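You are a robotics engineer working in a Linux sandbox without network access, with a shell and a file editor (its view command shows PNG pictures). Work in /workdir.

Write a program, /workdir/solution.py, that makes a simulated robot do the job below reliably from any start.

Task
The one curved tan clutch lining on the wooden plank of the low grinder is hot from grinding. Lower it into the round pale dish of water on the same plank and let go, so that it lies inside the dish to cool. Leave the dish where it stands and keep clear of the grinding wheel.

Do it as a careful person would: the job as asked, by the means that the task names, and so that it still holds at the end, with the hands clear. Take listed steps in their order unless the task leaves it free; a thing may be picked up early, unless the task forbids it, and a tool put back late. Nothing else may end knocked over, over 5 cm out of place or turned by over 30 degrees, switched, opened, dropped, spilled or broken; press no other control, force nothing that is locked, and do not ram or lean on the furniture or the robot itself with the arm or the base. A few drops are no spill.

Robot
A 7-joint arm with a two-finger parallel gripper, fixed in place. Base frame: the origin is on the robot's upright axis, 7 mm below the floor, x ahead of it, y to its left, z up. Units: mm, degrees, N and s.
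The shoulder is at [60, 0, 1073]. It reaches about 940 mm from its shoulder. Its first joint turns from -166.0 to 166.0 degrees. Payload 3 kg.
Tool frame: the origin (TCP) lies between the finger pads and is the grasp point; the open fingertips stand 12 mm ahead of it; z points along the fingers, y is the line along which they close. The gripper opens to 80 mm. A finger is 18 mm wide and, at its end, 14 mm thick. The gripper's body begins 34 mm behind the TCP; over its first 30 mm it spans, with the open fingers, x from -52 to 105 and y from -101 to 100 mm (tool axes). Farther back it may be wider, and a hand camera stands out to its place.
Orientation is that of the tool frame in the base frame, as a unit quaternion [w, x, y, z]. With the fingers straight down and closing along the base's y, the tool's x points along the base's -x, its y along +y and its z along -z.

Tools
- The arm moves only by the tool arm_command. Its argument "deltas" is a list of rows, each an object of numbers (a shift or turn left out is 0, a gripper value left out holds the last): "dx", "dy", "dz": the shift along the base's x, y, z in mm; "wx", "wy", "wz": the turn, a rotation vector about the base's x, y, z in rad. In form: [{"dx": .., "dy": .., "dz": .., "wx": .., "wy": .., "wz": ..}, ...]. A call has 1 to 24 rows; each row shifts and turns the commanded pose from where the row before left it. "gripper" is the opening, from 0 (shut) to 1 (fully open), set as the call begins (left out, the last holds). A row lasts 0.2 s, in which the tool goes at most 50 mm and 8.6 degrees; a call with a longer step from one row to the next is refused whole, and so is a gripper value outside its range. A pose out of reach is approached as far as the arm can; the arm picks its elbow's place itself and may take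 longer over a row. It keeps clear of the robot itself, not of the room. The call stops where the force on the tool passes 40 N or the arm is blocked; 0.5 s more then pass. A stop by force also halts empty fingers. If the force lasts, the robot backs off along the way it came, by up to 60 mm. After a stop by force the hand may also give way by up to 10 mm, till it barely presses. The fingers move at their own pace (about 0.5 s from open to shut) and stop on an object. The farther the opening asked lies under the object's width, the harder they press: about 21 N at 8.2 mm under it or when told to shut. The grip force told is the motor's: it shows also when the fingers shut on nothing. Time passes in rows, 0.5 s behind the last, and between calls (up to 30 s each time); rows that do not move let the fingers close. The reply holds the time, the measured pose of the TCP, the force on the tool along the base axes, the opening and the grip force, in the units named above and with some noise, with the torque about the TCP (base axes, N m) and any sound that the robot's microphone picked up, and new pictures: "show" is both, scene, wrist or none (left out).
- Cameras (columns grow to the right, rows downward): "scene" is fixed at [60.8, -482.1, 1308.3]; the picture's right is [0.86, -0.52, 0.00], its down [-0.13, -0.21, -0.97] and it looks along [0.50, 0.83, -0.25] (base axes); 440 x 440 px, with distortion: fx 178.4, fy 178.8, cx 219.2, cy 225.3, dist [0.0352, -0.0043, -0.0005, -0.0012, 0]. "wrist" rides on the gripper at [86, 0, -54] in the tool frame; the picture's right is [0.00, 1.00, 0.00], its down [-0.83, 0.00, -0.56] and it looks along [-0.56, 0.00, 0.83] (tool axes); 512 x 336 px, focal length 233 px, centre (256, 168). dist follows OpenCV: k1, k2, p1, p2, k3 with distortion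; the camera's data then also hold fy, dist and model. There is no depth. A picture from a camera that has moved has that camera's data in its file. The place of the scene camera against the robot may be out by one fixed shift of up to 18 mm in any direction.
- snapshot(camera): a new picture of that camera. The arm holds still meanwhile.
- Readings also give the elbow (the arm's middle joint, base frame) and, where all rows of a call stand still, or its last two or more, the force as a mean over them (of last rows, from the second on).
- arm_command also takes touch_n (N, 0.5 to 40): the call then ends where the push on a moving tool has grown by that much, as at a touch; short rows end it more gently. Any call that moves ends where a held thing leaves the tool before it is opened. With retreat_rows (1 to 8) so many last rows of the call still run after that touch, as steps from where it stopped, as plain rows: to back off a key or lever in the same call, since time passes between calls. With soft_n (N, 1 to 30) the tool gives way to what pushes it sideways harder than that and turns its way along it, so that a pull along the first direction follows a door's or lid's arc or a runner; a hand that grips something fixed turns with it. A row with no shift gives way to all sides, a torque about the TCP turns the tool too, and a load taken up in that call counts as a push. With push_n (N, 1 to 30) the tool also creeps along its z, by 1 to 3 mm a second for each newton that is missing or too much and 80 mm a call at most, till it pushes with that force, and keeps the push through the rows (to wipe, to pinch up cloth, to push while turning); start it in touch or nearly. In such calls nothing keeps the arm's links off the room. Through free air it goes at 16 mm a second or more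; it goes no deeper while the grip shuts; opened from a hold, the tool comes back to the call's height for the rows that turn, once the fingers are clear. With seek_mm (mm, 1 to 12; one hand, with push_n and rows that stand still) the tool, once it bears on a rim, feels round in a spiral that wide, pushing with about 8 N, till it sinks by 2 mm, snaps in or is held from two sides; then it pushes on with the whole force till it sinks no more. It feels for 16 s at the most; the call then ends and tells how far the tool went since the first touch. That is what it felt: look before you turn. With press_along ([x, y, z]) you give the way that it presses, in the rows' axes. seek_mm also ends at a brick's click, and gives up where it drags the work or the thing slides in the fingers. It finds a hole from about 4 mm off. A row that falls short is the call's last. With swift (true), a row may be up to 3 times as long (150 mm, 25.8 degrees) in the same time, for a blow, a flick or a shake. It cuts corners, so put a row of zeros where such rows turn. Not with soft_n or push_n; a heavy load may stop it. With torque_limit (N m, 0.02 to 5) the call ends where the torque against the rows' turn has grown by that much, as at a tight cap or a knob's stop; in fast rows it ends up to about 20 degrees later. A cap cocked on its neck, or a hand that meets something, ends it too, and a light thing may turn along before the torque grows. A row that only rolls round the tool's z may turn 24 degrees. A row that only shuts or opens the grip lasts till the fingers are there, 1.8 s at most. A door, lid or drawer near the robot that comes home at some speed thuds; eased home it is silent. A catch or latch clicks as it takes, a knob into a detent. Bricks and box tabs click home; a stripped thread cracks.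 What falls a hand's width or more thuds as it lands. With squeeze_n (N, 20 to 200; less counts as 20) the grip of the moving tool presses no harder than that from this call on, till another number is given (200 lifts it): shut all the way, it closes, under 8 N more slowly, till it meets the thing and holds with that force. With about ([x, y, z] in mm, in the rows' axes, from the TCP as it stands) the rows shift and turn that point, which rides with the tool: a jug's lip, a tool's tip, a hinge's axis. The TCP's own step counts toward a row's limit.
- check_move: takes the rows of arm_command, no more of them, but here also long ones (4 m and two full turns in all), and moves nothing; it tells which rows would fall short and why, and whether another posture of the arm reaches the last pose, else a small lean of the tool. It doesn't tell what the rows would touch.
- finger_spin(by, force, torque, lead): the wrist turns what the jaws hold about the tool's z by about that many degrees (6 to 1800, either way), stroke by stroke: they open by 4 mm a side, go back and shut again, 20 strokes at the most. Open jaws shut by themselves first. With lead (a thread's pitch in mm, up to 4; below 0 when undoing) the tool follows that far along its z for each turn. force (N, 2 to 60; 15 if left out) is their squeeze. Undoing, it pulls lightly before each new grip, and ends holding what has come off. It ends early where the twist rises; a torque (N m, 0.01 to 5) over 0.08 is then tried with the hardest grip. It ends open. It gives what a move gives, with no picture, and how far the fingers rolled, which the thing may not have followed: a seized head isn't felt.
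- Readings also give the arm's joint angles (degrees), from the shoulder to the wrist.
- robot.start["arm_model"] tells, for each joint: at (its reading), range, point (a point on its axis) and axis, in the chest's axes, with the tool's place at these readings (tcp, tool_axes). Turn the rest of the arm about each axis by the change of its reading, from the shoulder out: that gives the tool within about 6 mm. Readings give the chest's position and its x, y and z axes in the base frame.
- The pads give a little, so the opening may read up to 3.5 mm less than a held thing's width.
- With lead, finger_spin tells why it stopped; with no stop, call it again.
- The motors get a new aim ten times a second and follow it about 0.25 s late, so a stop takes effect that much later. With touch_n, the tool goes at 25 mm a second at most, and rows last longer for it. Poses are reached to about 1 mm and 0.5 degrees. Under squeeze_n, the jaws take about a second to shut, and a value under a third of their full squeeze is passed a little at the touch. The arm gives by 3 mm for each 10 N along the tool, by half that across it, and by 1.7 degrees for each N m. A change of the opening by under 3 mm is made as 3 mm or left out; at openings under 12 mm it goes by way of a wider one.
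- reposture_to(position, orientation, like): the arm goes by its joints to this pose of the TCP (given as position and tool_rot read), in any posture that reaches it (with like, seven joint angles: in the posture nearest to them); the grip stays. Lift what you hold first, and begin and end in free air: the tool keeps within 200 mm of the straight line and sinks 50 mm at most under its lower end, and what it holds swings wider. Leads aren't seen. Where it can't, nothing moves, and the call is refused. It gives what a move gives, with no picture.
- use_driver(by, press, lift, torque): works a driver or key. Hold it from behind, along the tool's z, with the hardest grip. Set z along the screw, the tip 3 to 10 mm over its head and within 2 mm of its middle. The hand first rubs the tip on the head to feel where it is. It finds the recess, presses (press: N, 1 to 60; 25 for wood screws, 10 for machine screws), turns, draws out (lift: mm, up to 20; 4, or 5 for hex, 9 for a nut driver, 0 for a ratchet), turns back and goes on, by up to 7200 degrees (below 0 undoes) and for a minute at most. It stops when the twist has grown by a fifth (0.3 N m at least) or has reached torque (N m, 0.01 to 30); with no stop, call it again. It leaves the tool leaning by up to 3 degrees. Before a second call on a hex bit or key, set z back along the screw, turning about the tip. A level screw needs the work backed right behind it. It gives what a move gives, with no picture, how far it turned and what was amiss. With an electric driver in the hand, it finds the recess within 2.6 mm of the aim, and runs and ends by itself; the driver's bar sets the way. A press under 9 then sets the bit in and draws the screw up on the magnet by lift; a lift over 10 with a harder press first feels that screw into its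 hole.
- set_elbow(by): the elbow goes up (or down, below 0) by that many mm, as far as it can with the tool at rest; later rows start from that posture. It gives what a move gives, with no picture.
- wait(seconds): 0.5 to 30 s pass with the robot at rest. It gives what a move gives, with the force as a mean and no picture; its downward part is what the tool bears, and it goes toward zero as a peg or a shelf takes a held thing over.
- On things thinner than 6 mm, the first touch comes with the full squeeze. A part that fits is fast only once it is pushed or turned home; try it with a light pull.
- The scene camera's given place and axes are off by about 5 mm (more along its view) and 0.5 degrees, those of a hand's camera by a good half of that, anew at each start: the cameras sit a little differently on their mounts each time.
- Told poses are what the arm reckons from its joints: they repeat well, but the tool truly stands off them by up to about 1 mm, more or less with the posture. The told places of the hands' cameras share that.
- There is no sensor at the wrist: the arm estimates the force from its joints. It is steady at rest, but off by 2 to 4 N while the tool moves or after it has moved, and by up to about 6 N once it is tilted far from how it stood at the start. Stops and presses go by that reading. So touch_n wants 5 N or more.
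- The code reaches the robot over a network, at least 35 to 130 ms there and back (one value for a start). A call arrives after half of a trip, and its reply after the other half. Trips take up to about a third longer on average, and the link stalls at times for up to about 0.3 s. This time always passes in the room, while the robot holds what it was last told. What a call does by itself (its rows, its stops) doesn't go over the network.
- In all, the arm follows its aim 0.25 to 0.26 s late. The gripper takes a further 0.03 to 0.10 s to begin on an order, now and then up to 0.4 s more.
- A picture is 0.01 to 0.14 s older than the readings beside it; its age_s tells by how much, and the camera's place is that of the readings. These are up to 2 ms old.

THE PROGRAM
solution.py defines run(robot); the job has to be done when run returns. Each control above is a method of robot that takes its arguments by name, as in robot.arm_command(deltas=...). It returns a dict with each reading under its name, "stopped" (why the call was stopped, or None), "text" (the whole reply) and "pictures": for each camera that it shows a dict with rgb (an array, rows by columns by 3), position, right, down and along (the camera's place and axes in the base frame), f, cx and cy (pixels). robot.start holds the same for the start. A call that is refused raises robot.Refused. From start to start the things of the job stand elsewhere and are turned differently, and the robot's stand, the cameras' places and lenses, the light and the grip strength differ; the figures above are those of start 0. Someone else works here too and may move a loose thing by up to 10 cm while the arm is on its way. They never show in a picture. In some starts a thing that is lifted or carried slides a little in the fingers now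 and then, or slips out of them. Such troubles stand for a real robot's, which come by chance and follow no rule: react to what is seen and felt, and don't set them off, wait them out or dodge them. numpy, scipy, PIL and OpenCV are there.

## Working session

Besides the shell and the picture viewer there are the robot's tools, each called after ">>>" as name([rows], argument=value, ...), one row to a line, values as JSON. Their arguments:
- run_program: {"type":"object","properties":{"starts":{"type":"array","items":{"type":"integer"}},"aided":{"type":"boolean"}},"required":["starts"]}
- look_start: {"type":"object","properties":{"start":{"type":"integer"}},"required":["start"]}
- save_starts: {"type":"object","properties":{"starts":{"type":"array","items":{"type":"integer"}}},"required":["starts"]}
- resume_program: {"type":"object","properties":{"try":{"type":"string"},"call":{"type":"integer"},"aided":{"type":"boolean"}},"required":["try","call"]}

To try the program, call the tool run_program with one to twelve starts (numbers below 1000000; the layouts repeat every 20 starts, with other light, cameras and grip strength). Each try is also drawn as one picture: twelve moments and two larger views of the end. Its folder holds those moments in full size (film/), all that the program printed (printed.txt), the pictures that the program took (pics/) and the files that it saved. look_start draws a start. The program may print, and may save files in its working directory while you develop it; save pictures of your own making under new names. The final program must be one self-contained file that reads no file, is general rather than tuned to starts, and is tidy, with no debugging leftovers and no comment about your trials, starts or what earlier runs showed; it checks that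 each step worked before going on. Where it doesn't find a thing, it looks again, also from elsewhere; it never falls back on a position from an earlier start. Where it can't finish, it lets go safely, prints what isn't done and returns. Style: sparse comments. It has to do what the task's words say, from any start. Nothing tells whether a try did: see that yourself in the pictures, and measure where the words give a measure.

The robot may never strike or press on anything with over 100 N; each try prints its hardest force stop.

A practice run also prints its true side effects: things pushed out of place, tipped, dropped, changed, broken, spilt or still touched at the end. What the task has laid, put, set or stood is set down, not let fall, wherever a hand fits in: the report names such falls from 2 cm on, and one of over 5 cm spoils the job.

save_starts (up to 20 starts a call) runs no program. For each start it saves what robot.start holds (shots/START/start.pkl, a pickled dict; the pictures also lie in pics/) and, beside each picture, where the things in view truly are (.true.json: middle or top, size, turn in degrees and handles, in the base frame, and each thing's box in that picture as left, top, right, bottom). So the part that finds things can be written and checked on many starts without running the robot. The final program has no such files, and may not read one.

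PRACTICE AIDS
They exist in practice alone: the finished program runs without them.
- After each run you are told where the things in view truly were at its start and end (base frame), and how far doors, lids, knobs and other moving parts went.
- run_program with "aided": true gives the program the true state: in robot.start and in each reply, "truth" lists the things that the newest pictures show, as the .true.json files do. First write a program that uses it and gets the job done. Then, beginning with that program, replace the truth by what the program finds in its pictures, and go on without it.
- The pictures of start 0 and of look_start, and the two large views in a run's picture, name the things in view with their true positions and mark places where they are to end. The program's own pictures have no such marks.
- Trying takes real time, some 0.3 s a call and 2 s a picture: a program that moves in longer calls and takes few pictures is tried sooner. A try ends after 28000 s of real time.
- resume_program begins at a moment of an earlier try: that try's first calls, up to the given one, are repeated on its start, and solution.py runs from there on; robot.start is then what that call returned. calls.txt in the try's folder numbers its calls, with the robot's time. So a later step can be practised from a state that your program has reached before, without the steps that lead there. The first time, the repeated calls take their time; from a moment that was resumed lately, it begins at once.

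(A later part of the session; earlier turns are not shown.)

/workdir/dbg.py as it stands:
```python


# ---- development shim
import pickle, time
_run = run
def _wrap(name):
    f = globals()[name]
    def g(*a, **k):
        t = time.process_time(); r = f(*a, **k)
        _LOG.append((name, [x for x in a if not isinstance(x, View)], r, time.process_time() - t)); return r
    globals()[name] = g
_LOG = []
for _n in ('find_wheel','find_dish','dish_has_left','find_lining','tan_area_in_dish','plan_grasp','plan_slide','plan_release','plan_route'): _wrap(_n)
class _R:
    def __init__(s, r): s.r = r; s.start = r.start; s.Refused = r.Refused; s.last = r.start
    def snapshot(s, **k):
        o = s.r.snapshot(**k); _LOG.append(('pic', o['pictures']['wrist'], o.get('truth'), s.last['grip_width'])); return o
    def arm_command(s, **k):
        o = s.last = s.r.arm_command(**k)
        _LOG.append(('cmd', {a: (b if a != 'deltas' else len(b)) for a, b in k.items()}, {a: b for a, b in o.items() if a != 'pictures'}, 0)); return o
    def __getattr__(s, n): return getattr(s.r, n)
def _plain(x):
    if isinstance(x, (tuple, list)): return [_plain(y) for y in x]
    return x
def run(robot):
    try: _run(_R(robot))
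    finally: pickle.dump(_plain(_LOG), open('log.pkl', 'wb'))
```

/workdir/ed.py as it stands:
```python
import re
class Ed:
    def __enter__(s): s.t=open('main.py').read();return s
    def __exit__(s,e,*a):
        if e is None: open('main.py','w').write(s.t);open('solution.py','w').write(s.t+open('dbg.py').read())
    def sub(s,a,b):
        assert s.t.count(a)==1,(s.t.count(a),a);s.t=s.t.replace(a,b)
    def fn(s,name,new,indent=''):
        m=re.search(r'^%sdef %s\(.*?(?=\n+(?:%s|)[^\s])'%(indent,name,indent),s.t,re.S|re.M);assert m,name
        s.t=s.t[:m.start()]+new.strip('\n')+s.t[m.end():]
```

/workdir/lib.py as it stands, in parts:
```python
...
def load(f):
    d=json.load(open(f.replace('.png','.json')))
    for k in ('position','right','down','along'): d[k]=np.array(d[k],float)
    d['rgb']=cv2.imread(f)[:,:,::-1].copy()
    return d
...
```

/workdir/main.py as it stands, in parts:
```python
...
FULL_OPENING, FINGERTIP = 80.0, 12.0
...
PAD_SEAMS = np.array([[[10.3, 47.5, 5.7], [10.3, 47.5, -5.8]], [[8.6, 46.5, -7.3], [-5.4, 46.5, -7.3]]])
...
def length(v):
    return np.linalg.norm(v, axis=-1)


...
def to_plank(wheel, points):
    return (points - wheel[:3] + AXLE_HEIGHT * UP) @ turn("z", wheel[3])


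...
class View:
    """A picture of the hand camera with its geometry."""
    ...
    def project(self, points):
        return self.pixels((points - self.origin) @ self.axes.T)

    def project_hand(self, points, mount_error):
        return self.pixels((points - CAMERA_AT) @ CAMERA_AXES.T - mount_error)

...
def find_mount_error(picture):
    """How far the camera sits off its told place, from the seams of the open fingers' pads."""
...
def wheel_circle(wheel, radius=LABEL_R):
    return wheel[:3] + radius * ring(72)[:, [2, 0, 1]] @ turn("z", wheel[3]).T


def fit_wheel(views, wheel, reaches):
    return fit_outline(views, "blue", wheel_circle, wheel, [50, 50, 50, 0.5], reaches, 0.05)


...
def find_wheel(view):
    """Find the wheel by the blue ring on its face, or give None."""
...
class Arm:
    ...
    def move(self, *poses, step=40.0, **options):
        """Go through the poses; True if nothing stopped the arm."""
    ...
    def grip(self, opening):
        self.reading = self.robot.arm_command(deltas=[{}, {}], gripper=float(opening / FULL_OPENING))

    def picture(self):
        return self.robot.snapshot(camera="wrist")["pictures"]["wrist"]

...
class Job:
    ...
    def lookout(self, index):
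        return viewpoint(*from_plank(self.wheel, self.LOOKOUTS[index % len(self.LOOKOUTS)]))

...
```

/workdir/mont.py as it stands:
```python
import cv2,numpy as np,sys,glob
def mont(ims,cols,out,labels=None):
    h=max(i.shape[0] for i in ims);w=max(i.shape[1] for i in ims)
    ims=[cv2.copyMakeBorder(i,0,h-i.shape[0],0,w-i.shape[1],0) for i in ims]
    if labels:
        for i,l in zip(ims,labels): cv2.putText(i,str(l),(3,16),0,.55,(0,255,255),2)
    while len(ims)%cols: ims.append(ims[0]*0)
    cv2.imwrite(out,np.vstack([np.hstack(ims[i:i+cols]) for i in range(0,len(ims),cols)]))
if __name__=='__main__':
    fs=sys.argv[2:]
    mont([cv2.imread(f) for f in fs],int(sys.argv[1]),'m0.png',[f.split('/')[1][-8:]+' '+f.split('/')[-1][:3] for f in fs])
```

>>> run_program(starts=[100,101,102,103,104,105,106,107,108,109,110,111])

```text
start 100: the program ran to its end; ended at 62 s after 35 calls; force stops 0; side effects: none; picture: runs/012_start100/film.png
truly, at the start (base frame, mm): clutch lining middle [672.0, 227.0, 555.0], turned -35.0 degrees; water dish middle [645.0, 353.0, 574.0], turned -79.0 degrees; fan rotor middle [757.0, -284.0, 534.0], turned to 0.0 degrees (shut 0.0, open 360.0)
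truly, at the end (base frame, mm): clutch lining middle [644.0, 356.0, 559.0], turned -37.0 degrees; water dish middle [645.0, 353.0, 574.0], turned -79.0 degrees; low grinder wheel middle [915.0, 234.0, 674.0], turned to -0.0 degrees (shut 0.0, open 360.0)
truly, parts that move: fan rotor turns from 0 (shut) to 360 (open) degrees: 0 at the start, 0 to 0 on the way, 0 at the end; low grinder wheel turns from 0 (shut) to 360 (open) degrees: -0 at the start, -0 to -0 on the way, -0 at the end; low grinder switch turns from -12 (shut) to 12 (open) degrees: -12 at the start, -12 to -12 on the way, -12 at the end
Done: the lining lies in the dish.

start 101: the program ran to its end; ended at 38 s after 25 calls; force stops 0; side effects: none; picture: runs/012_start101/film.png
truly, at the start (base frame, mm): clutch lining middle [616.0, 133.0, 561.0], turned -5.0 degrees; water dish middle [677.0, 268.0, 580.0], turned 18.0 degrees
truly, at the end (base frame, mm): clutch lining middle [676.0, 269.0, 565.0], turned -17.0 degrees; water dish middle [677.0, 268.0, 580.0], turned 18.0 degrees; low grinder wheel middle [913.0, 87.0, 680.0], turned to -0.0 degrees (shut 0.0, open 360.0)
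truly, parts that move: low grinder wheel turns from 0 (shut) to 360 (open) degrees: -0 at the start, -0 to -0 on the way, -0 at the end; low grinder switch turns from -12 (shut) to 12 (open) degrees: -12 at the start, -12 to -12 on the way, -12 at the end
Done: the lining lies in the dish.

start 102: the program ran to its end; ended at 36 s after 25 calls; force stops 0; side effects: none; picture: runs/012_start102/film.png
truly, at the start (base frame, mm): clutch lining middle [658.0, -279.0, 565.0], turned -156.0 degrees; water dish middle [816.0, -205.0, 584.0], turned 40.0 degrees
truly, at the end (base frame, mm): clutch lining middle [800.0, -199.0, 569.0], turned 142.0 degrees; water dish middle [816.0, -205.0, 584.0], turned 40.0 degrees; low grinder wheel middle [841.0, -502.0, 684.0], turned to -0.0 degrees (shut 0.0, open 360.0)
truly, parts that move: low grinder wheel turns from 0 (shut) to 360 (open) degrees: -0 at the start, -0 to -0 on the way, -0 at the end; low grinder switch turns from -12 (shut) to 12 (open) degrees: -12 at the start, -12 to -12 on the way, -12 at the end
Done: the lining lies in the dish.

start 103: the program ran to its end; ended at 57 s after 36 calls; force stops 0; side effects: none; picture: runs/012_start103/film.png
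truly, at the start (base frame, mm): clutch lining middle [706.0, 95.0, 563.0], turned -24.0 degrees; water dish middle [715.0, 221.0, 582.0], turned 170.0 degrees
truly, at the end (base frame, mm): clutch lining middle [715.0, 220.0, 567.0], turned -19.0 degrees; water dish middle [715.0, 221.0, 582.0], turned 170.0 degrees; low grinder wheel middle [969.0, 51.0, 682.0], turned to -0.0 degrees (shut 0.0, open 360.0)
truly, parts that move: low grinder wheel turns from 0 (shut) to 360 (open) degrees: -0 at the start, -0 to -0 on the way, -0 at the end; low grinder switch turns from -12 (shut) to 12 (open) degrees: -12 at the start, -12 to -12 on the way, -12 at the end
Done: the lining lies in the dish.

start 104: the program ran to its end; ended at 36 s after 25 calls; force stops 0; side effects: none; picture: runs/012_start104/film.png
truly, at the start (base frame, mm): clutch lining middle [630.0, 189.0, 566.0], turned -95.0 degrees; water dish middle [705.0, 315.0, 585.0], turned -59.0 degrees
truly, at the end (base frame, mm): clutch lining middle [708.0, 313.0, 570.0], turned 166.0 degrees; water dish middle [705.0, 315.0, 585.0], turned -59.0 degrees; low grinder wheel middle [949.0, 150.0, 685.0], turned to -0.0 degrees (shut 0.0, open 360.0)
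truly, parts that move: low grinder wheel turns from 0 (shut) to 360 (open) degrees: -0 at the start, -0 to -0 on the way, -0 at the end; low grinder switch turns from -12 (shut) to 12 (open) degrees: -12 at the start, -12 to -12 on the way, -12 at the end
Done: the lining lies in the dish.

start 105: the program ran to its end; ended at 35 s after 24 calls; force stops 0; side effects: none; picture: runs/012_start105/film.png
truly, at the start (base frame, mm): clutch lining middle [552.0, 215.0, 556.0], turned -77.0 degrees; water dish middle [607.0, 323.0, 575.0], turned -42.0 degrees
truly, at the end (base frame, mm): clutch lining middle [607.0, 323.0, 560.0], turned -73.0 degrees; water dish middle [607.0, 323.0, 575.0], turned -42.0 degrees; low grinder wheel middle [878.0, 144.0, 675.0], turned to -0.0 degrees (shut 0.0, open 360.0)
truly, parts that move: low grinder wheel turns from 0 (shut) to 360 (open) degrees: -0 at the start, -0 to -0 on the way, -0 at the end; low grinder switch turns from -12 (shut) to 12 (open) degrees: -12 at the start, -12 to -12 on the way, -12 at the end
Done: the lining lies in the dish.

start 106: the program ran to its end; ended at 38 s after 25 calls; force stops 0; side effects: none; picture: runs/012_start106/film.png
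truly, at the start (base frame, mm): clutch lining middle [641.0, 232.0, 566.0], turned -13.0 degrees; water dish middle [703.0, 338.0, 585.0], turned -175.0 degrees
truly, at the end (base frame, mm): clutch lining middle [703.0, 340.0, 570.0], turned -12.0 degrees; water dish middle [703.0, 338.0, 585.0], turned -175.0 degrees; low grinder wheel middle [950.0, 180.0, 685.0], turned to -0.0 degrees (shut 0.0, open 360.0)
truly, parts that move: low grinder wheel turns from 0 (shut) to 360 (open) degrees: -0 at the start, -0 to -0 on the way, -0 at the end; low grinder switch turns from -12 (shut) to 12 (open) degrees: -12 at the start, -12 to -12 on the way, -12 at the end
Done: the lining lies in the dish.

start 107: the program ran to its end; ended at 57 s after 34 calls; force stops 0; side effects: none; picture: runs/012_start107/film.png
truly, at the start (base frame, mm): clutch lining middle [685.0, 221.0, 551.0], turned -32.0 degrees; water dish middle [743.0, 321.0, 570.0], turned 134.0 degrees
truly, at the end (base frame, mm): clutch lining middle [716.0, 308.0, 555.0], turned -60.0 degrees; water dish middle [743.0, 321.0, 570.0], turned 134.0 degrees; low grinder wheel middle [993.0, 133.0, 670.0], turned to -0.0 degrees (shut 0.0, open 360.0)
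truly, parts that move: low grinder wheel turns from 0 (shut) to 360 (open) degrees: -0 at the start, -0 to -0 on the way, -0 at the end; low grinder switch turns from -12 (shut) to 12 (open) degrees: -12 at the start, -12 to -12 on the way, -12 at the end
Done: the lining lies in the dish.

start 108: the program ran to its end; ended at 37 s after 25 calls; force stops 0; side effects: none; picture: runs/012_start108/film.png
truly, at the start (base frame, mm): clutch lining middle [706.0, 199.0, 553.0], turned 65.0 degrees; water dish middle [729.0, 339.0, 571.0], turned -50.0 degrees
truly, at the end (base frame, mm): clutch lining middle [734.0, 335.0, 557.0], turned -3.0 degrees; water dish middle [729.0, 339.0, 571.0], turned -50.0 degrees; low grinder wheel middle [983.0, 180.0, 671.0], turned to -0.0 degrees (shut 0.0, open 360.0)
truly, parts that move: low grinder wheel turns from 0 (shut) to 360 (open) degrees: -0 at the start, -0 to -0 on the way, -0 at the end; low grinder switch turns from -12 (shut) to 12 (open) degrees: -12 at the start, -12 to -12 on the way, -12 at the end
Done: the lining lies in the dish.

start 109: the program ran to its end; ended at 59 s after 36 calls; force stops 0; side effects: none; picture: runs/012_start109/film.png
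truly, at the start (base frame, mm): clutch lining middle [628.0, 176.0, 564.0], turned 90.0 degrees; water dish middle [680.0, 307.0, 583.0], turned -131.0 degrees
truly, at the end (base frame, mm): clutch lining middle [681.0, 306.0, 568.0], turned -18.0 degrees; water dish middle [680.0, 307.0, 583.0], turned -131.0 degrees; low grinder wheel middle [918.0, 123.0, 683.0], turned to -0.0 degrees (shut 0.0, open 360.0)
truly, parts that move: low grinder wheel turns from 0 (shut) to 360 (open) degrees: -0 at the start, -0 to -0 on the way, -0 at the end; low grinder switch turns from -12 (shut) to 12 (open) degrees: -12 at the start, -12 to -12 on the way, -12 at the end
Done: the lining lies in the dish.

start 110: the program ran to its end; ended at 60 s after 36 calls; force stops 0; side effects: none; picture: runs/012_start110/film.png
truly, at the start (base frame, mm): clutch lining middle [694.0, 219.0, 565.0], turned 152.0 degrees; water dish middle [672.0, 373.0, 584.0], turned -99.0 degrees
truly, at the end (base frame, mm): clutch lining middle [668.0, 366.0, 569.0], turned 152.0 degrees; water dish middle [672.0, 373.0, 584.0], turned -99.0 degrees; low grinder wheel middle [945.0, 244.0, 684.0], turned to -0.0 degrees (shut 0.0, open 360.0)
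truly, parts that move: low grinder wheel turns from 0 (shut) to 360 (open) degrees: -0 at the start, -0 to -0 on the way, -0 at the end; low grinder switch turns from -12 (shut) to 12 (open) degrees: -12 at the start, -12 to -12 on the way, -12 at the end
Done: the lining lies in the dish.

start 111: the program ran to its end; ended at 36 s after 24 calls; force stops 0; side effects: none; picture: runs/012_start111/film.png
truly, at the start (base frame, mm): clutch lining middle [583.0, 250.0, 559.0], turned -95.0 degrees; water dish middle [647.0, 358.0, 578.0], turned 94.0 degrees
truly, at the end (base frame, mm): clutch lining middle [652.0, 364.0, 563.0], turned 178.0 degrees; water dish middle [647.0, 358.0, 578.0], turned 94.0 degrees; low grinder wheel middle [910.0, 208.0, 678.0], turned to -0.0 degrees (shut 0.0, open 360.0)
truly, parts that move: low grinder wheel turns from 0 (shut) to 360 (open) degrees: -0 at the start, -0 to -0 on the way, -0 at the end; low grinder switch turns from -12 (shut) to 12 (open) degrees: -12 at the start, -12 to -12 on the way, -12 at the end
Done: the lining lies in the dish.
```

```bash
cd /workdir && python show.py 'runs/012*' | cut -c1-700
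```

```text
start100 D(-93,82) L(-47,-39,-27|0.83) grasp-None 0s sli(3, 31, -31) z31.7 w25 d18 2s g0.0 L(-46,-39,-25|0.73) STOP@32.7 D(-92,81) L(-128,-48,-27|0.82) gra(-27, 8, 0) z15.7 w38 d6 L(-127,-49,-27|0.91) STOP@16.3 g19.4 rel(-30, 0, 0) z21.3 w36 D(-91,81) A1196
start101 D(-88,102) L(-105,-45,13|0.90) gra(13, 6, 0) z15.0 w29 d5 L(-104,-46,13|0.94) STOP@15.1 g18.9 rel(0, 0, 0) z20.0 w36 via15 D(-87,101) A1192
start102 D(-71,140) L(-93,-31,81|0.82) gra(44, 0, -14) z13.8 w22 d43 L(-95,-31,81|0.80) g19.1 rel(15, 0, -15) z25.8 w33 via15 D(-74,143) A1070
start103 D(-105,69) L(-68,-51,-5|0.67) grasp-None 0s sli(1, 27, -20) z31.2 w28 d17 2s g0.0 L(-69,-52,-4|0.77) STOP@30.6 D(-105,69) L(-127,-61,-2|0.54) gra(-2, 7, 0) z15.7 w60 d6 L(-128,-61,-4|0.93) g19.0 rel(0, 0, 0) z20.0 w40 D(-105,69) A1153
start104 D(-84,106) L(-127,-33,-82|0.85) gra(68, 0, -7) z13.0 w25 d20 L(-128,-33,-82|0.86) g18.8 rel(0, 0, 0) z20.1 w32 via15 D(-86,105) A1151
start105 D(-115,107) L(-141,-10,-64|0.83) gra(-64, 9, 0) z16.5 w21 d7 L(-141,-10,-64|0.89) STOP@16.7 g19.1 rel(-60, 0, 0) z21.8 w42 D(-114,108) STOP@22.2 A1163
start106 D(-87,96) L(-120,-21,1|0.91) gra(46, 0, 0) z12.0 w31 d5 L(-120,-21,0|0.86) STOP@12.3 g19.1 rel(0, 0, 0) z20.0 w35 D(-85,96) A1182
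start107 D(-99,117) L(-129,6,-17|0.65) grasp-None 0s sli(58, 0, -15) z26.4 w30 d17 2s g0.0 L(-128,6,-18|0.51) STOP@27.5 D(-99,116) L(-129,-23,-18|0.54) gra(-18, 6, 0) z15.0 w49 d5 L(-128,-23,-18|0.72) STOP@15.7 g18.7 rel(-45, 0, 0) z20.4 w62 D(-99,116) A988
start108 D(-98,92) L(-79,-49,81|0.53) gra(51, 0, -21) z14.4 w22 d13 L(-80,-49,81|0.63) STOP@13.5 g19.0 rel(15, 0, -10) z24.0 w35 D(-100,93) A1249
start109 D(-89,107) L(-100,-32,-72|0.82) grasp-None 0s sli(-18, 14, 0) z27.3 w28 d22 2s g0.0 L(-100,-34,-73|0.93) STOP@27.3 D(-89,107) L(-141,-34,-73|0.83) gra(85, 0, -14) z13.8 w30 d31 L(-141,-34,-73|0.81) g18.9 rel(0, 0, -5) z22.0 w41 via15 D(-88,107) A1146
start110 D(-96,90) L(-52,-59,-21|0.87) grasp-None 0s sli(44, 0, -41) z27.5 w30 d18 2s g0.0 L(-53,-58,-18|0.71) STOP@27.4 D(-96,91) L(-99,-61,-21|0.88) gra(-14, 6, 0) z15.2 w27 d6 L(-99,-62,-21|0.93) g19.1 rel(-15, 0, 0) z20.0 w41 via15 D(-96,90) A1164
start111 D(-98,89) L(-136,-29,-84|0.76) gra(74, 0, -7) z13.0 w27 d12 L(-136,-27,-82|0.78) STOP@14.2 g18.9 rel(15, 0, -5) z21.7 w30 via15 D(-96,90) A1219
```

```bash
cd /workdir && cat > t18.py <<'E'
import sys,pickle,glob
from main import *
from mont import mont
np.set_printoptions(precision=2,suppress=True,linewidth=250)
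ims=[];labs=[]
for f in sys.argv[1:]:
    log=pickle.load(open(f+'/log.pkl','rb'));P=[e for e in log if e[0]=='pic']
    w=np.array([e[1][0] for e in log if e[0]=='find_dish'][0]);me=find_mount_error(P[0][1]);print(me,w,[e[2] for e in log if e[0]=='find_wheel'])
    for e in [P[i] for i in (0,1,2,3,5,6)]:
        v=View(e[1],me,e[3]);im=cv2.cvtColor(np.array(e[1]['rgb']),cv2.COLOR_RGB2BGR)
        print(fit_wheel([v],w,(3,3)))
        for p in v.project(np.vstack([wheel_circle(w)[::2],wheel_circle(w,100)])): cv2.circle(im,tuple(int(round(x)) for x in p),0,(0,0,255))
        ims.append(im)
mont(ims,3,'m0.png')
E
python t18.py runs/012_start108
```

```text
[-4.35 -6.15 -3.75] [793.87 217.67 672.62  -0.28] [array([792.15, 219.85, 671.3 ,  -0.2 ])]
(array([792.89, 220.26, 674.02,  -0.22]), np.float64(0.7777777777777778))
(array([792.18, 219.92, 671.36,  -0.2 ]), np.float64(0.8888888888888888))
(array([788.71, 221.17, 675.56,  -0.22]), np.float64(0.9861111111111112))
(array([794.41, 214.83, 673.93,  -0.21]), np.float64(0.875))
(array([791.61, 213.47, 672.7 ,  -0.23]), np.float64(0.19444444444444445))
(array([793.02, 215.23, 672.99,  -0.26]), np.float64(0.2638888888888889))
```

View /workdir/m0.png

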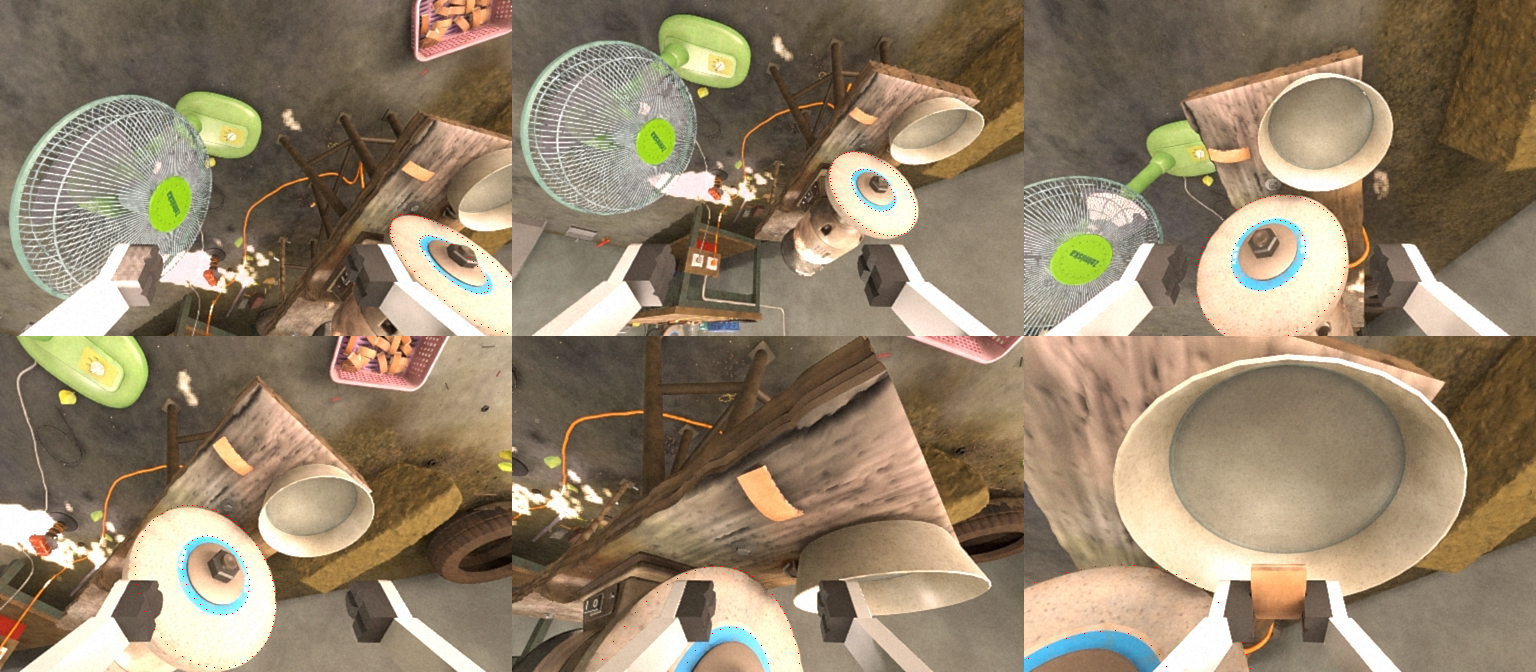

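```bash
cd /workdir && ls runs/012_start108; cat > t19.py <<'E'
import sys,pickle,glob
from main import *
from mont import mont
ims=[]
for f in sys.argv[1:]:
    log=pickle.load(open(f+'/log.pkl','rb'));P=[e for e in log if e[0]=='pic']
    for e in P[:4]: print(find_mount_error(e[1]),e[3],e[1]['f'])
    for e in P[:1]+P[3:4]:
        me=find_mount_error(e[1]);v=View(e[1],me,80)
        im=cv2.resize(cv2.cvtColor(np.array(e[1]['rgb']),cv2.COLOR_RGB2BGR),None,fx=5,fy=5,interpolation=cv2.INTER_CUBIC)
        for s in (1,-1):
            for seam in PAD_SEAMS*[1,s,1]:
                for p in v.project_hand(np.linspace(*seam,12),me): cv2.circle(im,tuple(int(round(x*5+2)) for x in p),1,(0,0,255),-1)
        ims.append(im[230*5:320*5,105*5:425*5])
mont(ims,1,'m0.png')
E
python t19.py runs/012_start108
```

```text
calls.txt
film
film.png
log.pkl
pics
printed.txt
solution.py
[-4.35 -6.15 -3.75] 79.9 232.6
[ 0.15 -2.25  3.9 ] 79.9 232.6
[ 0.3  -2.25  3.9 ] 79.9 232.6
[ 0.15 -2.25  3.75] 79.9 232.6
```

View /workdir/m0.png

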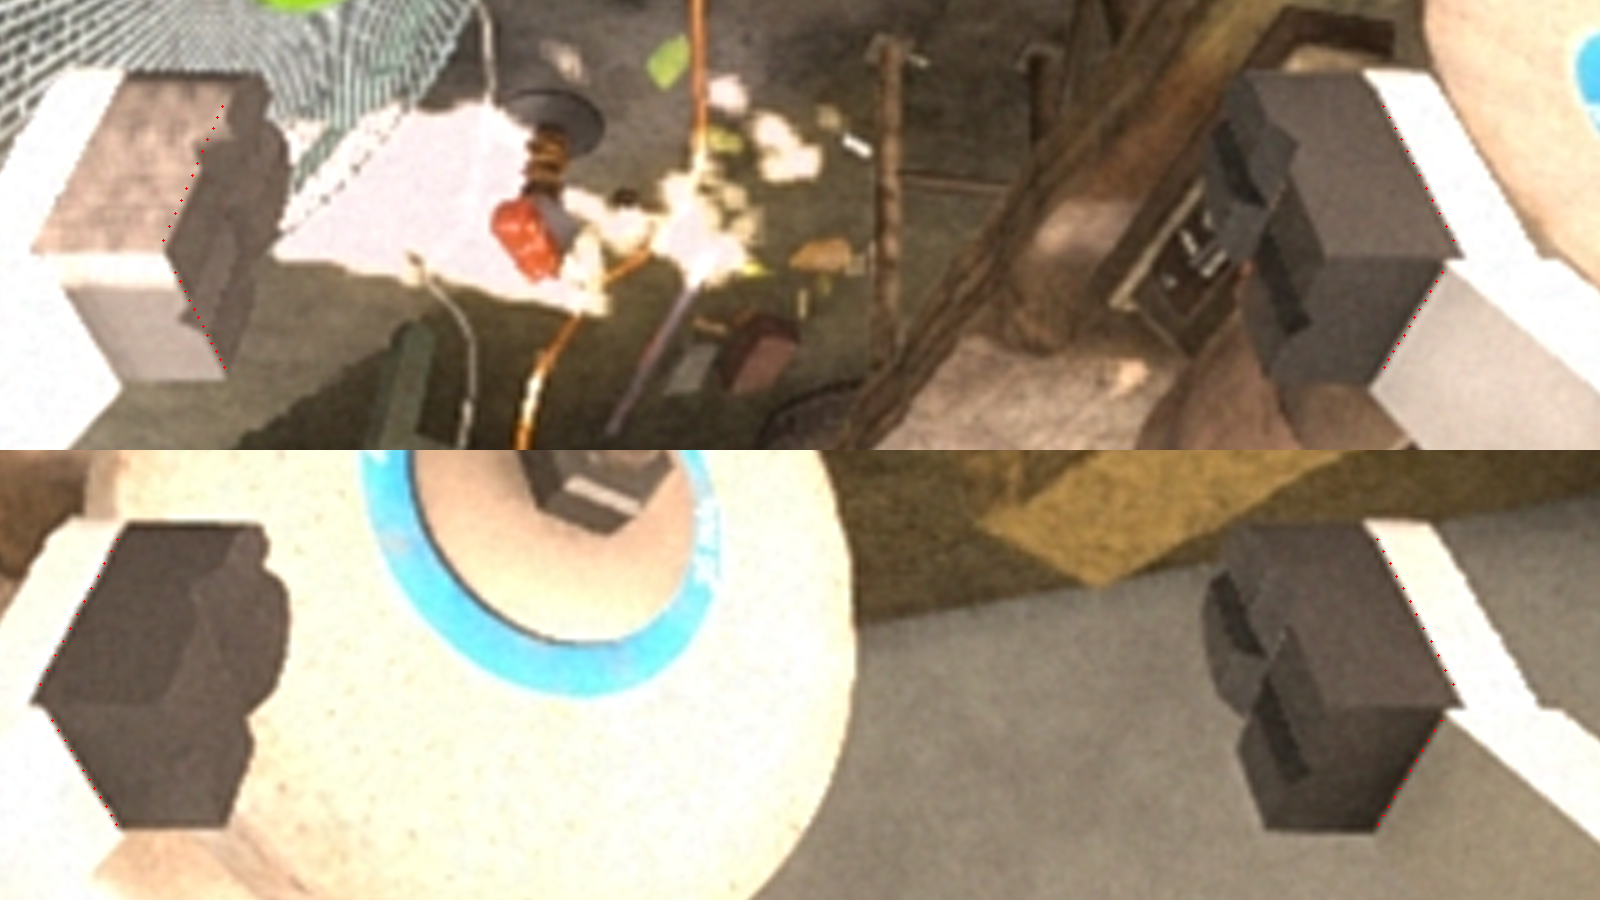

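```bash
cd /workdir && cat > e4.py <<'E'
from ed import Ed
with Ed() as e:
    e.sub('''def find_mount_error(picture):''','''def find_mount_error(pictures):''')
    e.sub('''    view = View(picture, error, FULL_OPENING)
    image = np.sqrt(view.grey)
''','''    views = [View(picture, error, FULL_OPENING) for picture in pictures]
    image = np.sqrt(np.min([view.grey for view in views], axis=0))  # the darkest of each pixel is free of glare
''')
    e.sub("pixels = view.project_hand(np.linspace(*seam, 12)","pixels = views[0].project_hand(np.linspace(*seam, 12)")
    e.sub('''        if self.opening < FULL_OPENING - 1:
            self.grip(FULL_OPENING)
        self.mount_error = find_mount_error(self.picture())
''','''        if self.opening < FULL_OPENING - 1:
            self.grip(FULL_OPENING)
        self.surveys = [self.picture()]
        self.mount_error = np.zeros(3)
''')
    e.sub('''    def look(self):
''','''    def survey(self, count):
        """Take a picture with the hand open, refine the camera's place, and give so many last views of this kind."""
        self.surveys.append(self.picture())
        self.mount_error = find_mount_error(self.surveys)
        return [View(picture, self.mount_error, FULL_OPENING) for picture in self.surveys[-count:]]

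    def look(self):
''')
    e.sub('''            views = [self.arm.look()]
            self.wheel = find_wheel(views[0])
''','''            self.wheel = find_wheel(*self.arm.survey(1))
''')
    e.sub('''                for index in (-1, 0):
                    self.arm.move(self.lookout(index))
                    views.append(self.arm.look())
                    self.wheel, share = fit_wheel(views, self.wheel, (12, 6, 3))
''','''                for count, index in enumerate((-1, 0), start=2):
                    self.arm.move(self.lookout(index))
                    self.wheel, share = fit_wheel(self.arm.survey(count), self.wheel, (12, 6, 3))
''')
    e.sub("awkward = [0.5, 2.0, 1.5, 0.0, 0.06]","awkward = [0.7, 2.0, 2.0, 0.0, 0.06]")
E
python e4.py; cat > t20.py <<'E'
import sys,pickle,glob,time
from main import *
np.set_printoptions(precision=1,suppress=True,linewidth=250)
worst=[]
for f in sorted(glob.glob('runs/009*/log.pkl')+glob.glob('runs/01*/log.pkl')):
    log=pickle.load(open(f,'rb'));P=[e[1] for e in log if e[0]=='pic'][:4]
    single=np.array([find_mount_error([p]) for p in P]);m=np.median(single,0);t=time.process_time()
    d=[find_mount_error(P[:k])-m for k in (2,3,4)];t=time.process_time()-t
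    worst.append(d[-1])
    if np.abs(d).max()>.45 or np.abs(single-m).max()>.6: print(f,length(single-m),*d,t/3)
print(np.mean(worst,0),np.abs(worst).max(0))
E
python t20.py
cat > drop.py <<'E'

# ---- development: let the lining go once in mid-carry
_cmd = _R.arm_command
def _dropping(s, **k):
    if not hasattr(s, '_left_rows') or s.__dict__.get('_left_rows') is None and not s.__dict__.get('_done'):
        pass
    st = s.__dict__.setdefault('st', {'left': int(np.random.default_rng(int(abs(s.start['position'][0]) * 10)).integers(2, 9))})
    holding = 5 < s.last['grip_width'] < 25 and s.last['grasp_force'] > 5
    if holding and st['left'] > 0 and 'gripper' not in k:
        n = len(k['deltas'])
        if n >= st['left']:
            _cmd(s, deltas=k['deltas'][:st['left']]); st['left'] = 0
            _cmd(s, deltas=k['deltas'][:1], gripper=0.3)
            o = _cmd(s, deltas=[{}], gripper=0.0); o['stopped'] = 'dropped'; return o
        st['left'] -= n
    return _cmd(s, **k)
_R.arm_command = _dropping
E
sed -i '/_left_rows/,+1d' drop.py; cat main.py dbg.py drop.py > solution.py
```

```text
runs/012_start108/log.pkl [9.6 0.1 0.2 0.1] [0.  0.  0.1] [0.  0.  0.1] [ 0.   0.  -0.1] 0.2472964279999985
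[-0. -0. -0.] [0.2 0.2 0.2]
```

>>> run_program(starts=[1,4,5,6,8,11,12,13,16,18,22,24], aided=true)

```text
start 1: the program ran to its end; ended at 57 s after 45 calls; force stops 0; side effects: plank lining on the floor; plank lining was dropped, not set down; picture: runs/013_start1/film.png
truly, at the start (base frame, mm): clutch lining middle [649.0, 96.0, 558.0], turned -5.0 degrees; water dish middle [710.0, 230.0, 577.0], turned 18.0 degrees
truly, at the end (base frame, mm): clutch lining middle [203.0, -375.0, 11.0], turned 44.0 degrees; water dish middle [710.0, 230.0, 577.0], turned 18.0 degrees; low grinder wheel middle [946.0, 50.0, 676.0], turned to -0.0 degrees (shut 0.0, open 360.0)
truly, parts that move: low grinder wheel turns from 0 (shut) to 360 (open) degrees: -0 at the start, -0 to -0 on the way, -0 at the end; low grinder switch turns from -12 (shut) to 12 (open) degrees: -12 at the start, -12 to -12 on the way, -12 at the end
Setback: the lining slipped out of the fingers.
Not done: the lining is not known to be in the dish (the lining was not found).

start 4: the program ran to its end; ended at 56 s after 45 calls; force stops 0; side effects: clutch lining was let fall 4 cm into its place; picture: runs/013_start4/film.png
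truly, at the start (base frame, mm): clutch lining middle [630.0, 189.0, 553.0], turned -95.0 degrees; water dish middle [705.0, 314.0, 572.0], turned -59.0 degrees
truly, at the end (base frame, mm): clutch lining middle [644.0, 188.0, 557.0], turned -94.0 degrees; water dish middle [705.0, 314.0, 572.0], turned -59.0 degrees; low grinder wheel middle [949.0, 150.0, 672.0], turned to -0.0 degrees (shut 0.0, open 360.0)
truly, parts that move: low grinder wheel turns from 0 (shut) to 360 (open) degrees: -0 at the start, -0 to -0 on the way, -0 at the end; low grinder switch turns from -12 (shut) to 12 (open) degrees: -12 at the start, -12 to -12 on the way, -12 at the end
Setback: the lining slipped out of the fingers.
Not done: the lining is not known to be in the dish (the lining was not found).

start 5: the program ran to its end; ended at 62 s after 45 calls; force stops 0; side effects: plank lining on the floor; plank lining was dropped, not set down; picture: runs/013_start5/film.png
truly, at the start (base frame, mm): clutch lining middle [552.0, 215.0, 555.0], turned -77.0 degrees; water dish middle [607.0, 323.0, 574.0], turned -42.0 degrees
truly, at the end (base frame, mm): clutch lining middle [238.0, -214.0, 5.0], turned 5.0 degrees; water dish middle [607.0, 323.0, 574.0], turned -42.0 degrees; low grinder wheel middle [878.0, 144.0, 673.0], turned to -0.0 degrees (shut 0.0, open 360.0)
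truly, parts that move: low grinder wheel turns from 0 (shut) to 360 (open) degrees: -0 at the start, -0 to -0 on the way, -0 at the end; low grinder switch turns from -12 (shut) to 12 (open) degrees: -12 at the start, -12 to -12 on the way, -12 at the end
Setback: the lining slipped out of the fingers.
Not done: the lining is not known to be in the dish (the lining was not found).

start 6: the program ran to its end; ended at 78 s after 56 calls; force stops 0; side effects: plank lining on the floor; plank lining was dropped, not set down; picture: runs/013_start6/film.png
truly, at the start (base frame, mm): clutch lining middle [641.0, 232.0, 559.0], turned -13.0 degrees; water dish middle [703.0, 338.0, 578.0], turned -175.0 degrees
truly, at the end (base frame, mm): clutch lining middle [672.0, 346.0, 9.0], turned -45.0 degrees; water dish middle [703.0, 338.0, 578.0], turned -175.0 degrees; low grinder wheel middle [950.0, 180.0, 678.0], turned to -0.0 degrees (shut 0.0, open 360.0)
truly, parts that move: low grinder wheel turns from 0 (shut) to 360 (open) degrees: -0 at the start, -0 to -0 on the way, -0 at the end; low grinder switch turns from -12 (shut) to 12 (open) degrees: -12 at the start, -12 to -12 on the way, -12 at the end; fan rotor turns from 0 (shut) to 360 (open) degrees: 0 at the start, 0 to 0 on the way, 0 at the end
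Setback: the lining slipped out of the fingers.
Setback: the lining or the dish is no longer where it was seen.
Not done: the lining is not known to be in the dish (the lining was not found).

start 8: the program ran to its end; ended at 61 s after 45 calls; force stops 0; side effects: plank lining on the floor; plank lining was dropped, not set down; picture: runs/013_start8/film.png
truly, at the start (base frame, mm): clutch lining middle [706.0, 199.0, 550.0], turned 65.0 degrees; water dish middle [729.0, 339.0, 569.0], turned -50.0 degrees
truly, at the end (base frame, mm): clutch lining middle [91.0, 276.0, 0.0], turned 35.0 degrees; water dish middle [729.0, 339.0, 569.0], turned -50.0 degrees; low grinder wheel middle [983.0, 180.0, 669.0], turned to -0.0 degrees (shut 0.0, open 360.0)
truly, parts that move: low grinder wheel turns from 0 (shut) to 360 (open) degrees: -0 at the start, -0 to -0 on the way, -0 at the end; low grinder switch turns from -12 (shut) to 12 (open) degrees: -12 at the start, -12 to -12 on the way, -12 at the end
Setback: the lining slipped out of the fingers.
Not done: the lining is not known to be in the dish (the lining was not found).

start 11: the program ran to its end; ended at 55 s after 37 calls; force stops 0; side effects: none; picture: runs/013_start11/film.png
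truly, at the start (base frame, mm): clutch lining middle [583.0, 250.0, 555.0], turned -95.0 degrees; water dish middle [647.0, 358.0, 574.0], turned 94.0 degrees
truly, at the end (base frame, mm): clutch lining middle [652.0, 356.0, 559.0], turned -179.0 degrees; water dish middle [647.0, 358.0, 574.0], turned 94.0 degrees; low grinder wheel middle [910.0, 208.0, 673.0], turned to -0.0 degrees (shut 0.0, open 360.0)
truly, parts that move: low grinder wheel turns from 0 (shut) to 360 (open) degrees: -0 at the start, -0 to -0 on the way, -0 at the end; low grinder switch turns from -12 (shut) to 12 (open) degrees: -12 at the start, -12 to -12 on the way, -12 at the end
Setback: the lining slipped out of the fingers.
Done: the lining lies in the dish.

start 12: the program ran to its end; ended at 59 s after 45 calls; force stops 0; side effects: plank lining on the floor; plank lining was dropped, not set down; picture: runs/013_start12/film.png
truly, at the start (base frame, mm): clutch lining middle [609.0, -308.0, 557.0], turned -69.0 degrees; water dish middle [720.0, -247.0, 575.0], turned -28.0 degrees
truly, at the end (base frame, mm): 
truly, parts that move: low grinder wheel turns from 0 (shut) to 360 (open) degrees: -0 at the start, -0 to -0 on the way, -0 at the end
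Setback: the lining slipped out of the fingers.
Not done: the lining is not known to be in the dish (the lining was not found).

start 13: the program ran to its end; ended at 57 s after 38 calls; force stops 0; side effects: none; picture: runs/013_start13/film.png
truly, at the start (base frame, mm): clutch lining middle [639.0, 68.0, 550.0], turned -62.0 degrees; water dish middle [696.0, 207.0, 569.0], turned -167.0 degrees; fan rotor middle [684.0, -458.0, 529.0], turned to 0.0 degrees (shut 0.0, open 360.0)
truly, at the end (base frame, mm): clutch lining middle [694.0, 209.0, 554.0], turned -21.0 degrees; water dish middle [696.0, 207.0, 569.0], turned -167.0 degrees; low grinder wheel middle [937.0, 21.0, 668.0], turned to -0.0 degrees (shut 0.0, open 360.0)
truly, parts that move: fan rotor turns from 0 (shut) to 360 (open) degrees: 0 at the start, 0 to 0 on the way, 0 at the end; low grinder wheel turns from 0 (shut) to 360 (open) degrees: -0 at the start, -0 to -0 on the way, -0 at the end; low grinder switch turns from -12 (shut) to 12 (open) degrees: -12 at the start, -12 to -12 on the way, -12 at the end
Setback: the lining slipped out of the fingers.
Done: the lining lies in the dish.

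start 16: the program ran to its end; ended at 60 s after 38 calls; force stops 0; side effects: none; picture: runs/013_start16/film.png
truly, at the start (base frame, mm): clutch lining middle [652.0, 193.0, 548.0], turned -12.0 degrees; water dish middle [640.0, 351.0, 567.0], turned 39.0 degrees
truly, at the end (base frame, mm): clutch lining middle [639.0, 352.0, 552.0], turned -8.0 degrees; water dish middle [640.0, 351.0, 567.0], turned 39.0 degrees; low grinder wheel middle [918.0, 206.0, 667.0], turned to -0.0 degrees (shut 0.0, open 360.0)
truly, parts that move: low grinder wheel turns from 0 (shut) to 360 (open) degrees: -0 at the start, -0 to -0 on the way, -0 at the end; low grinder switch turns from -12 (shut) to 12 (open) degrees: -12 at the start, -12 to -12 on the way, -12 at the end
Setback: the lining slipped out of the fingers.
Done: the lining lies in the dish.

start 18: the program ran to its end; ended at 79 s after 56 calls; force stops 0; side effects: plank lining was dropped, not set down; picture: runs/013_start18/film.png
truly, at the start (base frame, mm): clutch lining middle [546.0, 169.0, 563.0], turned -57.0 degrees; water dish middle [611.0, 283.0, 582.0], turned -78.0 degrees
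truly, at the end (base frame, mm): clutch lining middle [390.0, 307.0, 13.0], turned 105.0 degrees; water dish middle [611.0, 283.0, 582.0], turned -78.0 degrees; low grinder wheel middle [879.0, 127.0, 681.0], turned to -0.0 degrees (shut 0.0, open 360.0)
truly, parts that move: low grinder wheel turns from 0 (shut) to 360 (open) degrees: -0 at the start, -0 to -0 on the way, -0 at the end; low grinder switch turns from -12 (shut) to 12 (open) degrees: -12 at the start, -12 to -12 on the way, -12 at the end; fan rotor turns from 0 (shut) to 360 (open) degrees: 0 at the start, 0 to 0 on the way, 0 at the end
Setback: the lining slipped out of the fingers.
Setback: the lining or the dish is no longer where it was seen.
Not done: the lining is not known to be in the dish (the lining was not found).

start 22: the program ran to its end; ended at 54 s after 38 calls; force stops 0; side effects: none; picture: runs/013_start22/film.png
truly, at the start (base frame, mm): clutch lining middle [663.0, 268.0, 565.0], turned -111.0 degrees; water dish middle [722.0, 432.0, 584.0], turned 85.0 degrees
truly, at the end (base frame, mm): clutch lining middle [706.0, 433.0, 569.0], turned -155.0 degrees; water dish middle [722.0, 432.0, 584.0], turned 85.0 degrees; low grinder wheel middle [950.0, 240.0, 683.0], turned to -0.0 degrees (shut 0.0, open 360.0)
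truly, parts that move: low grinder wheel turns from 0 (shut) to 360 (open) degrees: -0 at the start, -0 to -0 on the way, -0 at the end; low grinder switch turns from -12 (shut) to 12 (open) degrees: -12 at the start, -12 to -12 on the way, -12 at the end
Setback: the lining slipped out of the fingers.
Done: the lining lies in the dish.

start 24: the program ran to its end; ended at 60 s after 45 calls; force stops 0; side effects: plank lining on the floor; plank lining was dropped, not set down; picture: runs/013_start24/film.png
truly, at the start (base frame, mm): clutch lining middle [630.0, 189.0, 555.0], turned -95.0 degrees; water dish middle [705.0, 315.0, 574.0], turned -59.0 degrees; fan rotor middle [746.0, -351.0, 533.0], turned to 0.0 degrees (shut 0.0, open 360.0)
truly, at the end (base frame, mm): clutch lining middle [962.0, 476.0, 5.0], turned -29.0 degrees; water dish middle [705.0, 315.0, 574.0], turned -59.0 degrees; low grinder wheel middle [949.0, 150.0, 673.0], turned to -0.0 degrees (shut 0.0, open 360.0)
truly, parts that move: fan rotor turns from 0 (shut) to 360 (open) degrees: 0 at the start, 0 to 0 on the way, 0 at the end; low grinder wheel turns from 0 (shut) to 360 (open) degrees: -0 at the start, -0 to -0 on the way, -0 at the end; low grinder switch turns from -12 (shut) to 12 (open) degrees: -12 at the start, -12 to -12 on the way, -12 at the end
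Setback: the lining slipped out of the fingers.
Not done: the lining is not known to be in the dish (the lining was not found).
```

```bash
cd /workdir && cat > t21.py <<'E'
import sys,pickle,glob,re
from main import *
np.set_printoptions(precision=0,suppress=True,linewidth=250)
for f in sorted(glob.glob(sys.argv[1]+'/log.pkl')):
    log=pickle.load(open(f,'rb'));o=[];prev=None;on=False;last=None
    w=np.array([e[1][0] for e in log if e[0]=='find_dish'][0])
    for e in log:
        if e[0]=='cmd':
            if e[1].get('gripper')==0.3: on=True;o.append(f"open t{prev['time']} @{to_plank(w,np.array(prev['position']))}->{to_plank(w,np.array(e[2]['position']))}")
            if on and e[2].get('sound'): o.append(f"<{e[2]['time']} {e[2]['sound']}>")
            prev=e[2]
        if e[0]=='pic' and on:
            for t in e[2] or []:
                if 'lining' in t['name'] and t['centre']!=last: last=t['centre'];o.append(f"t{prev['time']} {to_plank(w,np.array(t['centre']))} tilt{t['tilt']} |")
    print(f[5:-8],*o[:8])
print([e[2]['text'] for e in log if e[0]=='cmd' and e[1].get('gripper') in (0.3,0)][1:3])
E
python t21.py 'runs/013*'
```

```text
013_start1 open t20.9 @[-102.  -53.   85.]->[-101.  -55.   98.] t25.2 [-386. -630. -541.] tilt90 |
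013_start11 open t24.1 @[-135.  -25.   83.]->[-131.  -12.   84.] t27.6 [-104.  -26.    7.] tilt0 | t43.5 [-93.  91.  82.] tilt11 | t51.8 [-93.  89.  11.] tilt0 |
013_start12 open t24.3 @[-111.  -20.   85.]->[-126.  -21.   85.]
013_start13 open t24.4 @[-123.  -55.   85.]->[-138.  -55.   84.] t29.2 [-125.  -51.    5.] tilt0 | t44.8 [-97.  99.  80.] tilt2 | t53.5 [-97. 100.   9.] tilt0 |
013_start16 open t28.0 @[-99. -24.  86.]->[-114.  -24.   86.] t32.2 [-107.  -32.    6.] tilt0 | t48.3 [-106.  102.   77.] tilt7 | t56.8 [-106.  105.   10.] tilt0 |
013_start18 open t23.7 @[-138.  -19.   86.]->[-133.   -1.   86.] t28.8 [-327.   48. -543.] tilt180 |
013_start22 open t21.2 @[-103.  -38.   56.]->[-106.  -40.   70.] t25.4 [-102.  -30.    6.] tilt0 | t42.2 [-84. 139.  87.] tilt14 | t50.6 [-87. 142.  10.] tilt0 |
013_start24 open t22.3 @[-132.  -40.   82.]->[-132.  -42.   96.] t26.8 [ 133.  320. -543.] tilt180 |
013_start4 open t20.6 @[-130.  -38.   55.]->[-130.  -39.   68.] t25.2 [-115.  -31.    9.] tilt90 |
013_start5 open t25.9 @[-140.   24.   85.]->[-134.   41.   86.] t31.4 [-349. -499. -546.] tilt180 |
013_start6 open t22.6 @[-122.  -10.   83.]->[-118.    8.   84.] t26.4 [-119.   95. -544.] tilt180 |
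013_start8 open t23.7 @[-105.  -60.   85.]->[-109.  -64.   98.] t28.4 [-703.  -98. -543.] tilt180 |
["time: 25.0\nposition: [678.5, 181.5, 641.9]\ntool_rot: [0.173, -0.287, 0.941, 0.054]\ncontact_force: [1.1, -0.3, -1.0]\nwrist_torque: [-0.09, 0.26, 0.05]\ngrip_width: 24.1\ngrasp_force: 0.0\njoint angles: [5.1, 61.2, 9.8, 104.9, -4.3, -4.6, -21.2]\nelbow: [373.9, 42.1, 1154.0]\njoints allow a turn about the tool's z of: [200.0, -240.0]\nchest position: [0.0, 0.0, 1072.9]\nchest axes: [[1.0, 0.0, 0.0], [0.0, 1.0, 0.0], [0.0, 0.0, 1.0]]\nheard: thud", "time: 26.0\nposition: [678.5, 181.5, 641.9]\ntool_rot: [0.173, -0.287, 0.941, 0.054]\ncontact_force: [1.1, -0.3, -1.1]\nmean force: [1.08, -0.3, -1.02]\nwrist_torque: [-0.1, 0.25, 0.09]\ngrip_width: 0.0\ngrasp_force: 32.2\njoint angles: [5.1, 61.2, 9.8, 104.9, -4.3, -4.6, -21.2]\nelbow: [373.9, 42.1, 1154.0]\njoints allow a turn about the tool's z of: [200.0, -240.0]\nchest position: [0.0, 0.0, 1072.9]\nchest axes: [[1.0, 0.0, 0.0], [0.0, 1.0, 0.0], [0.0, 0.0, 1.0]]"]
```

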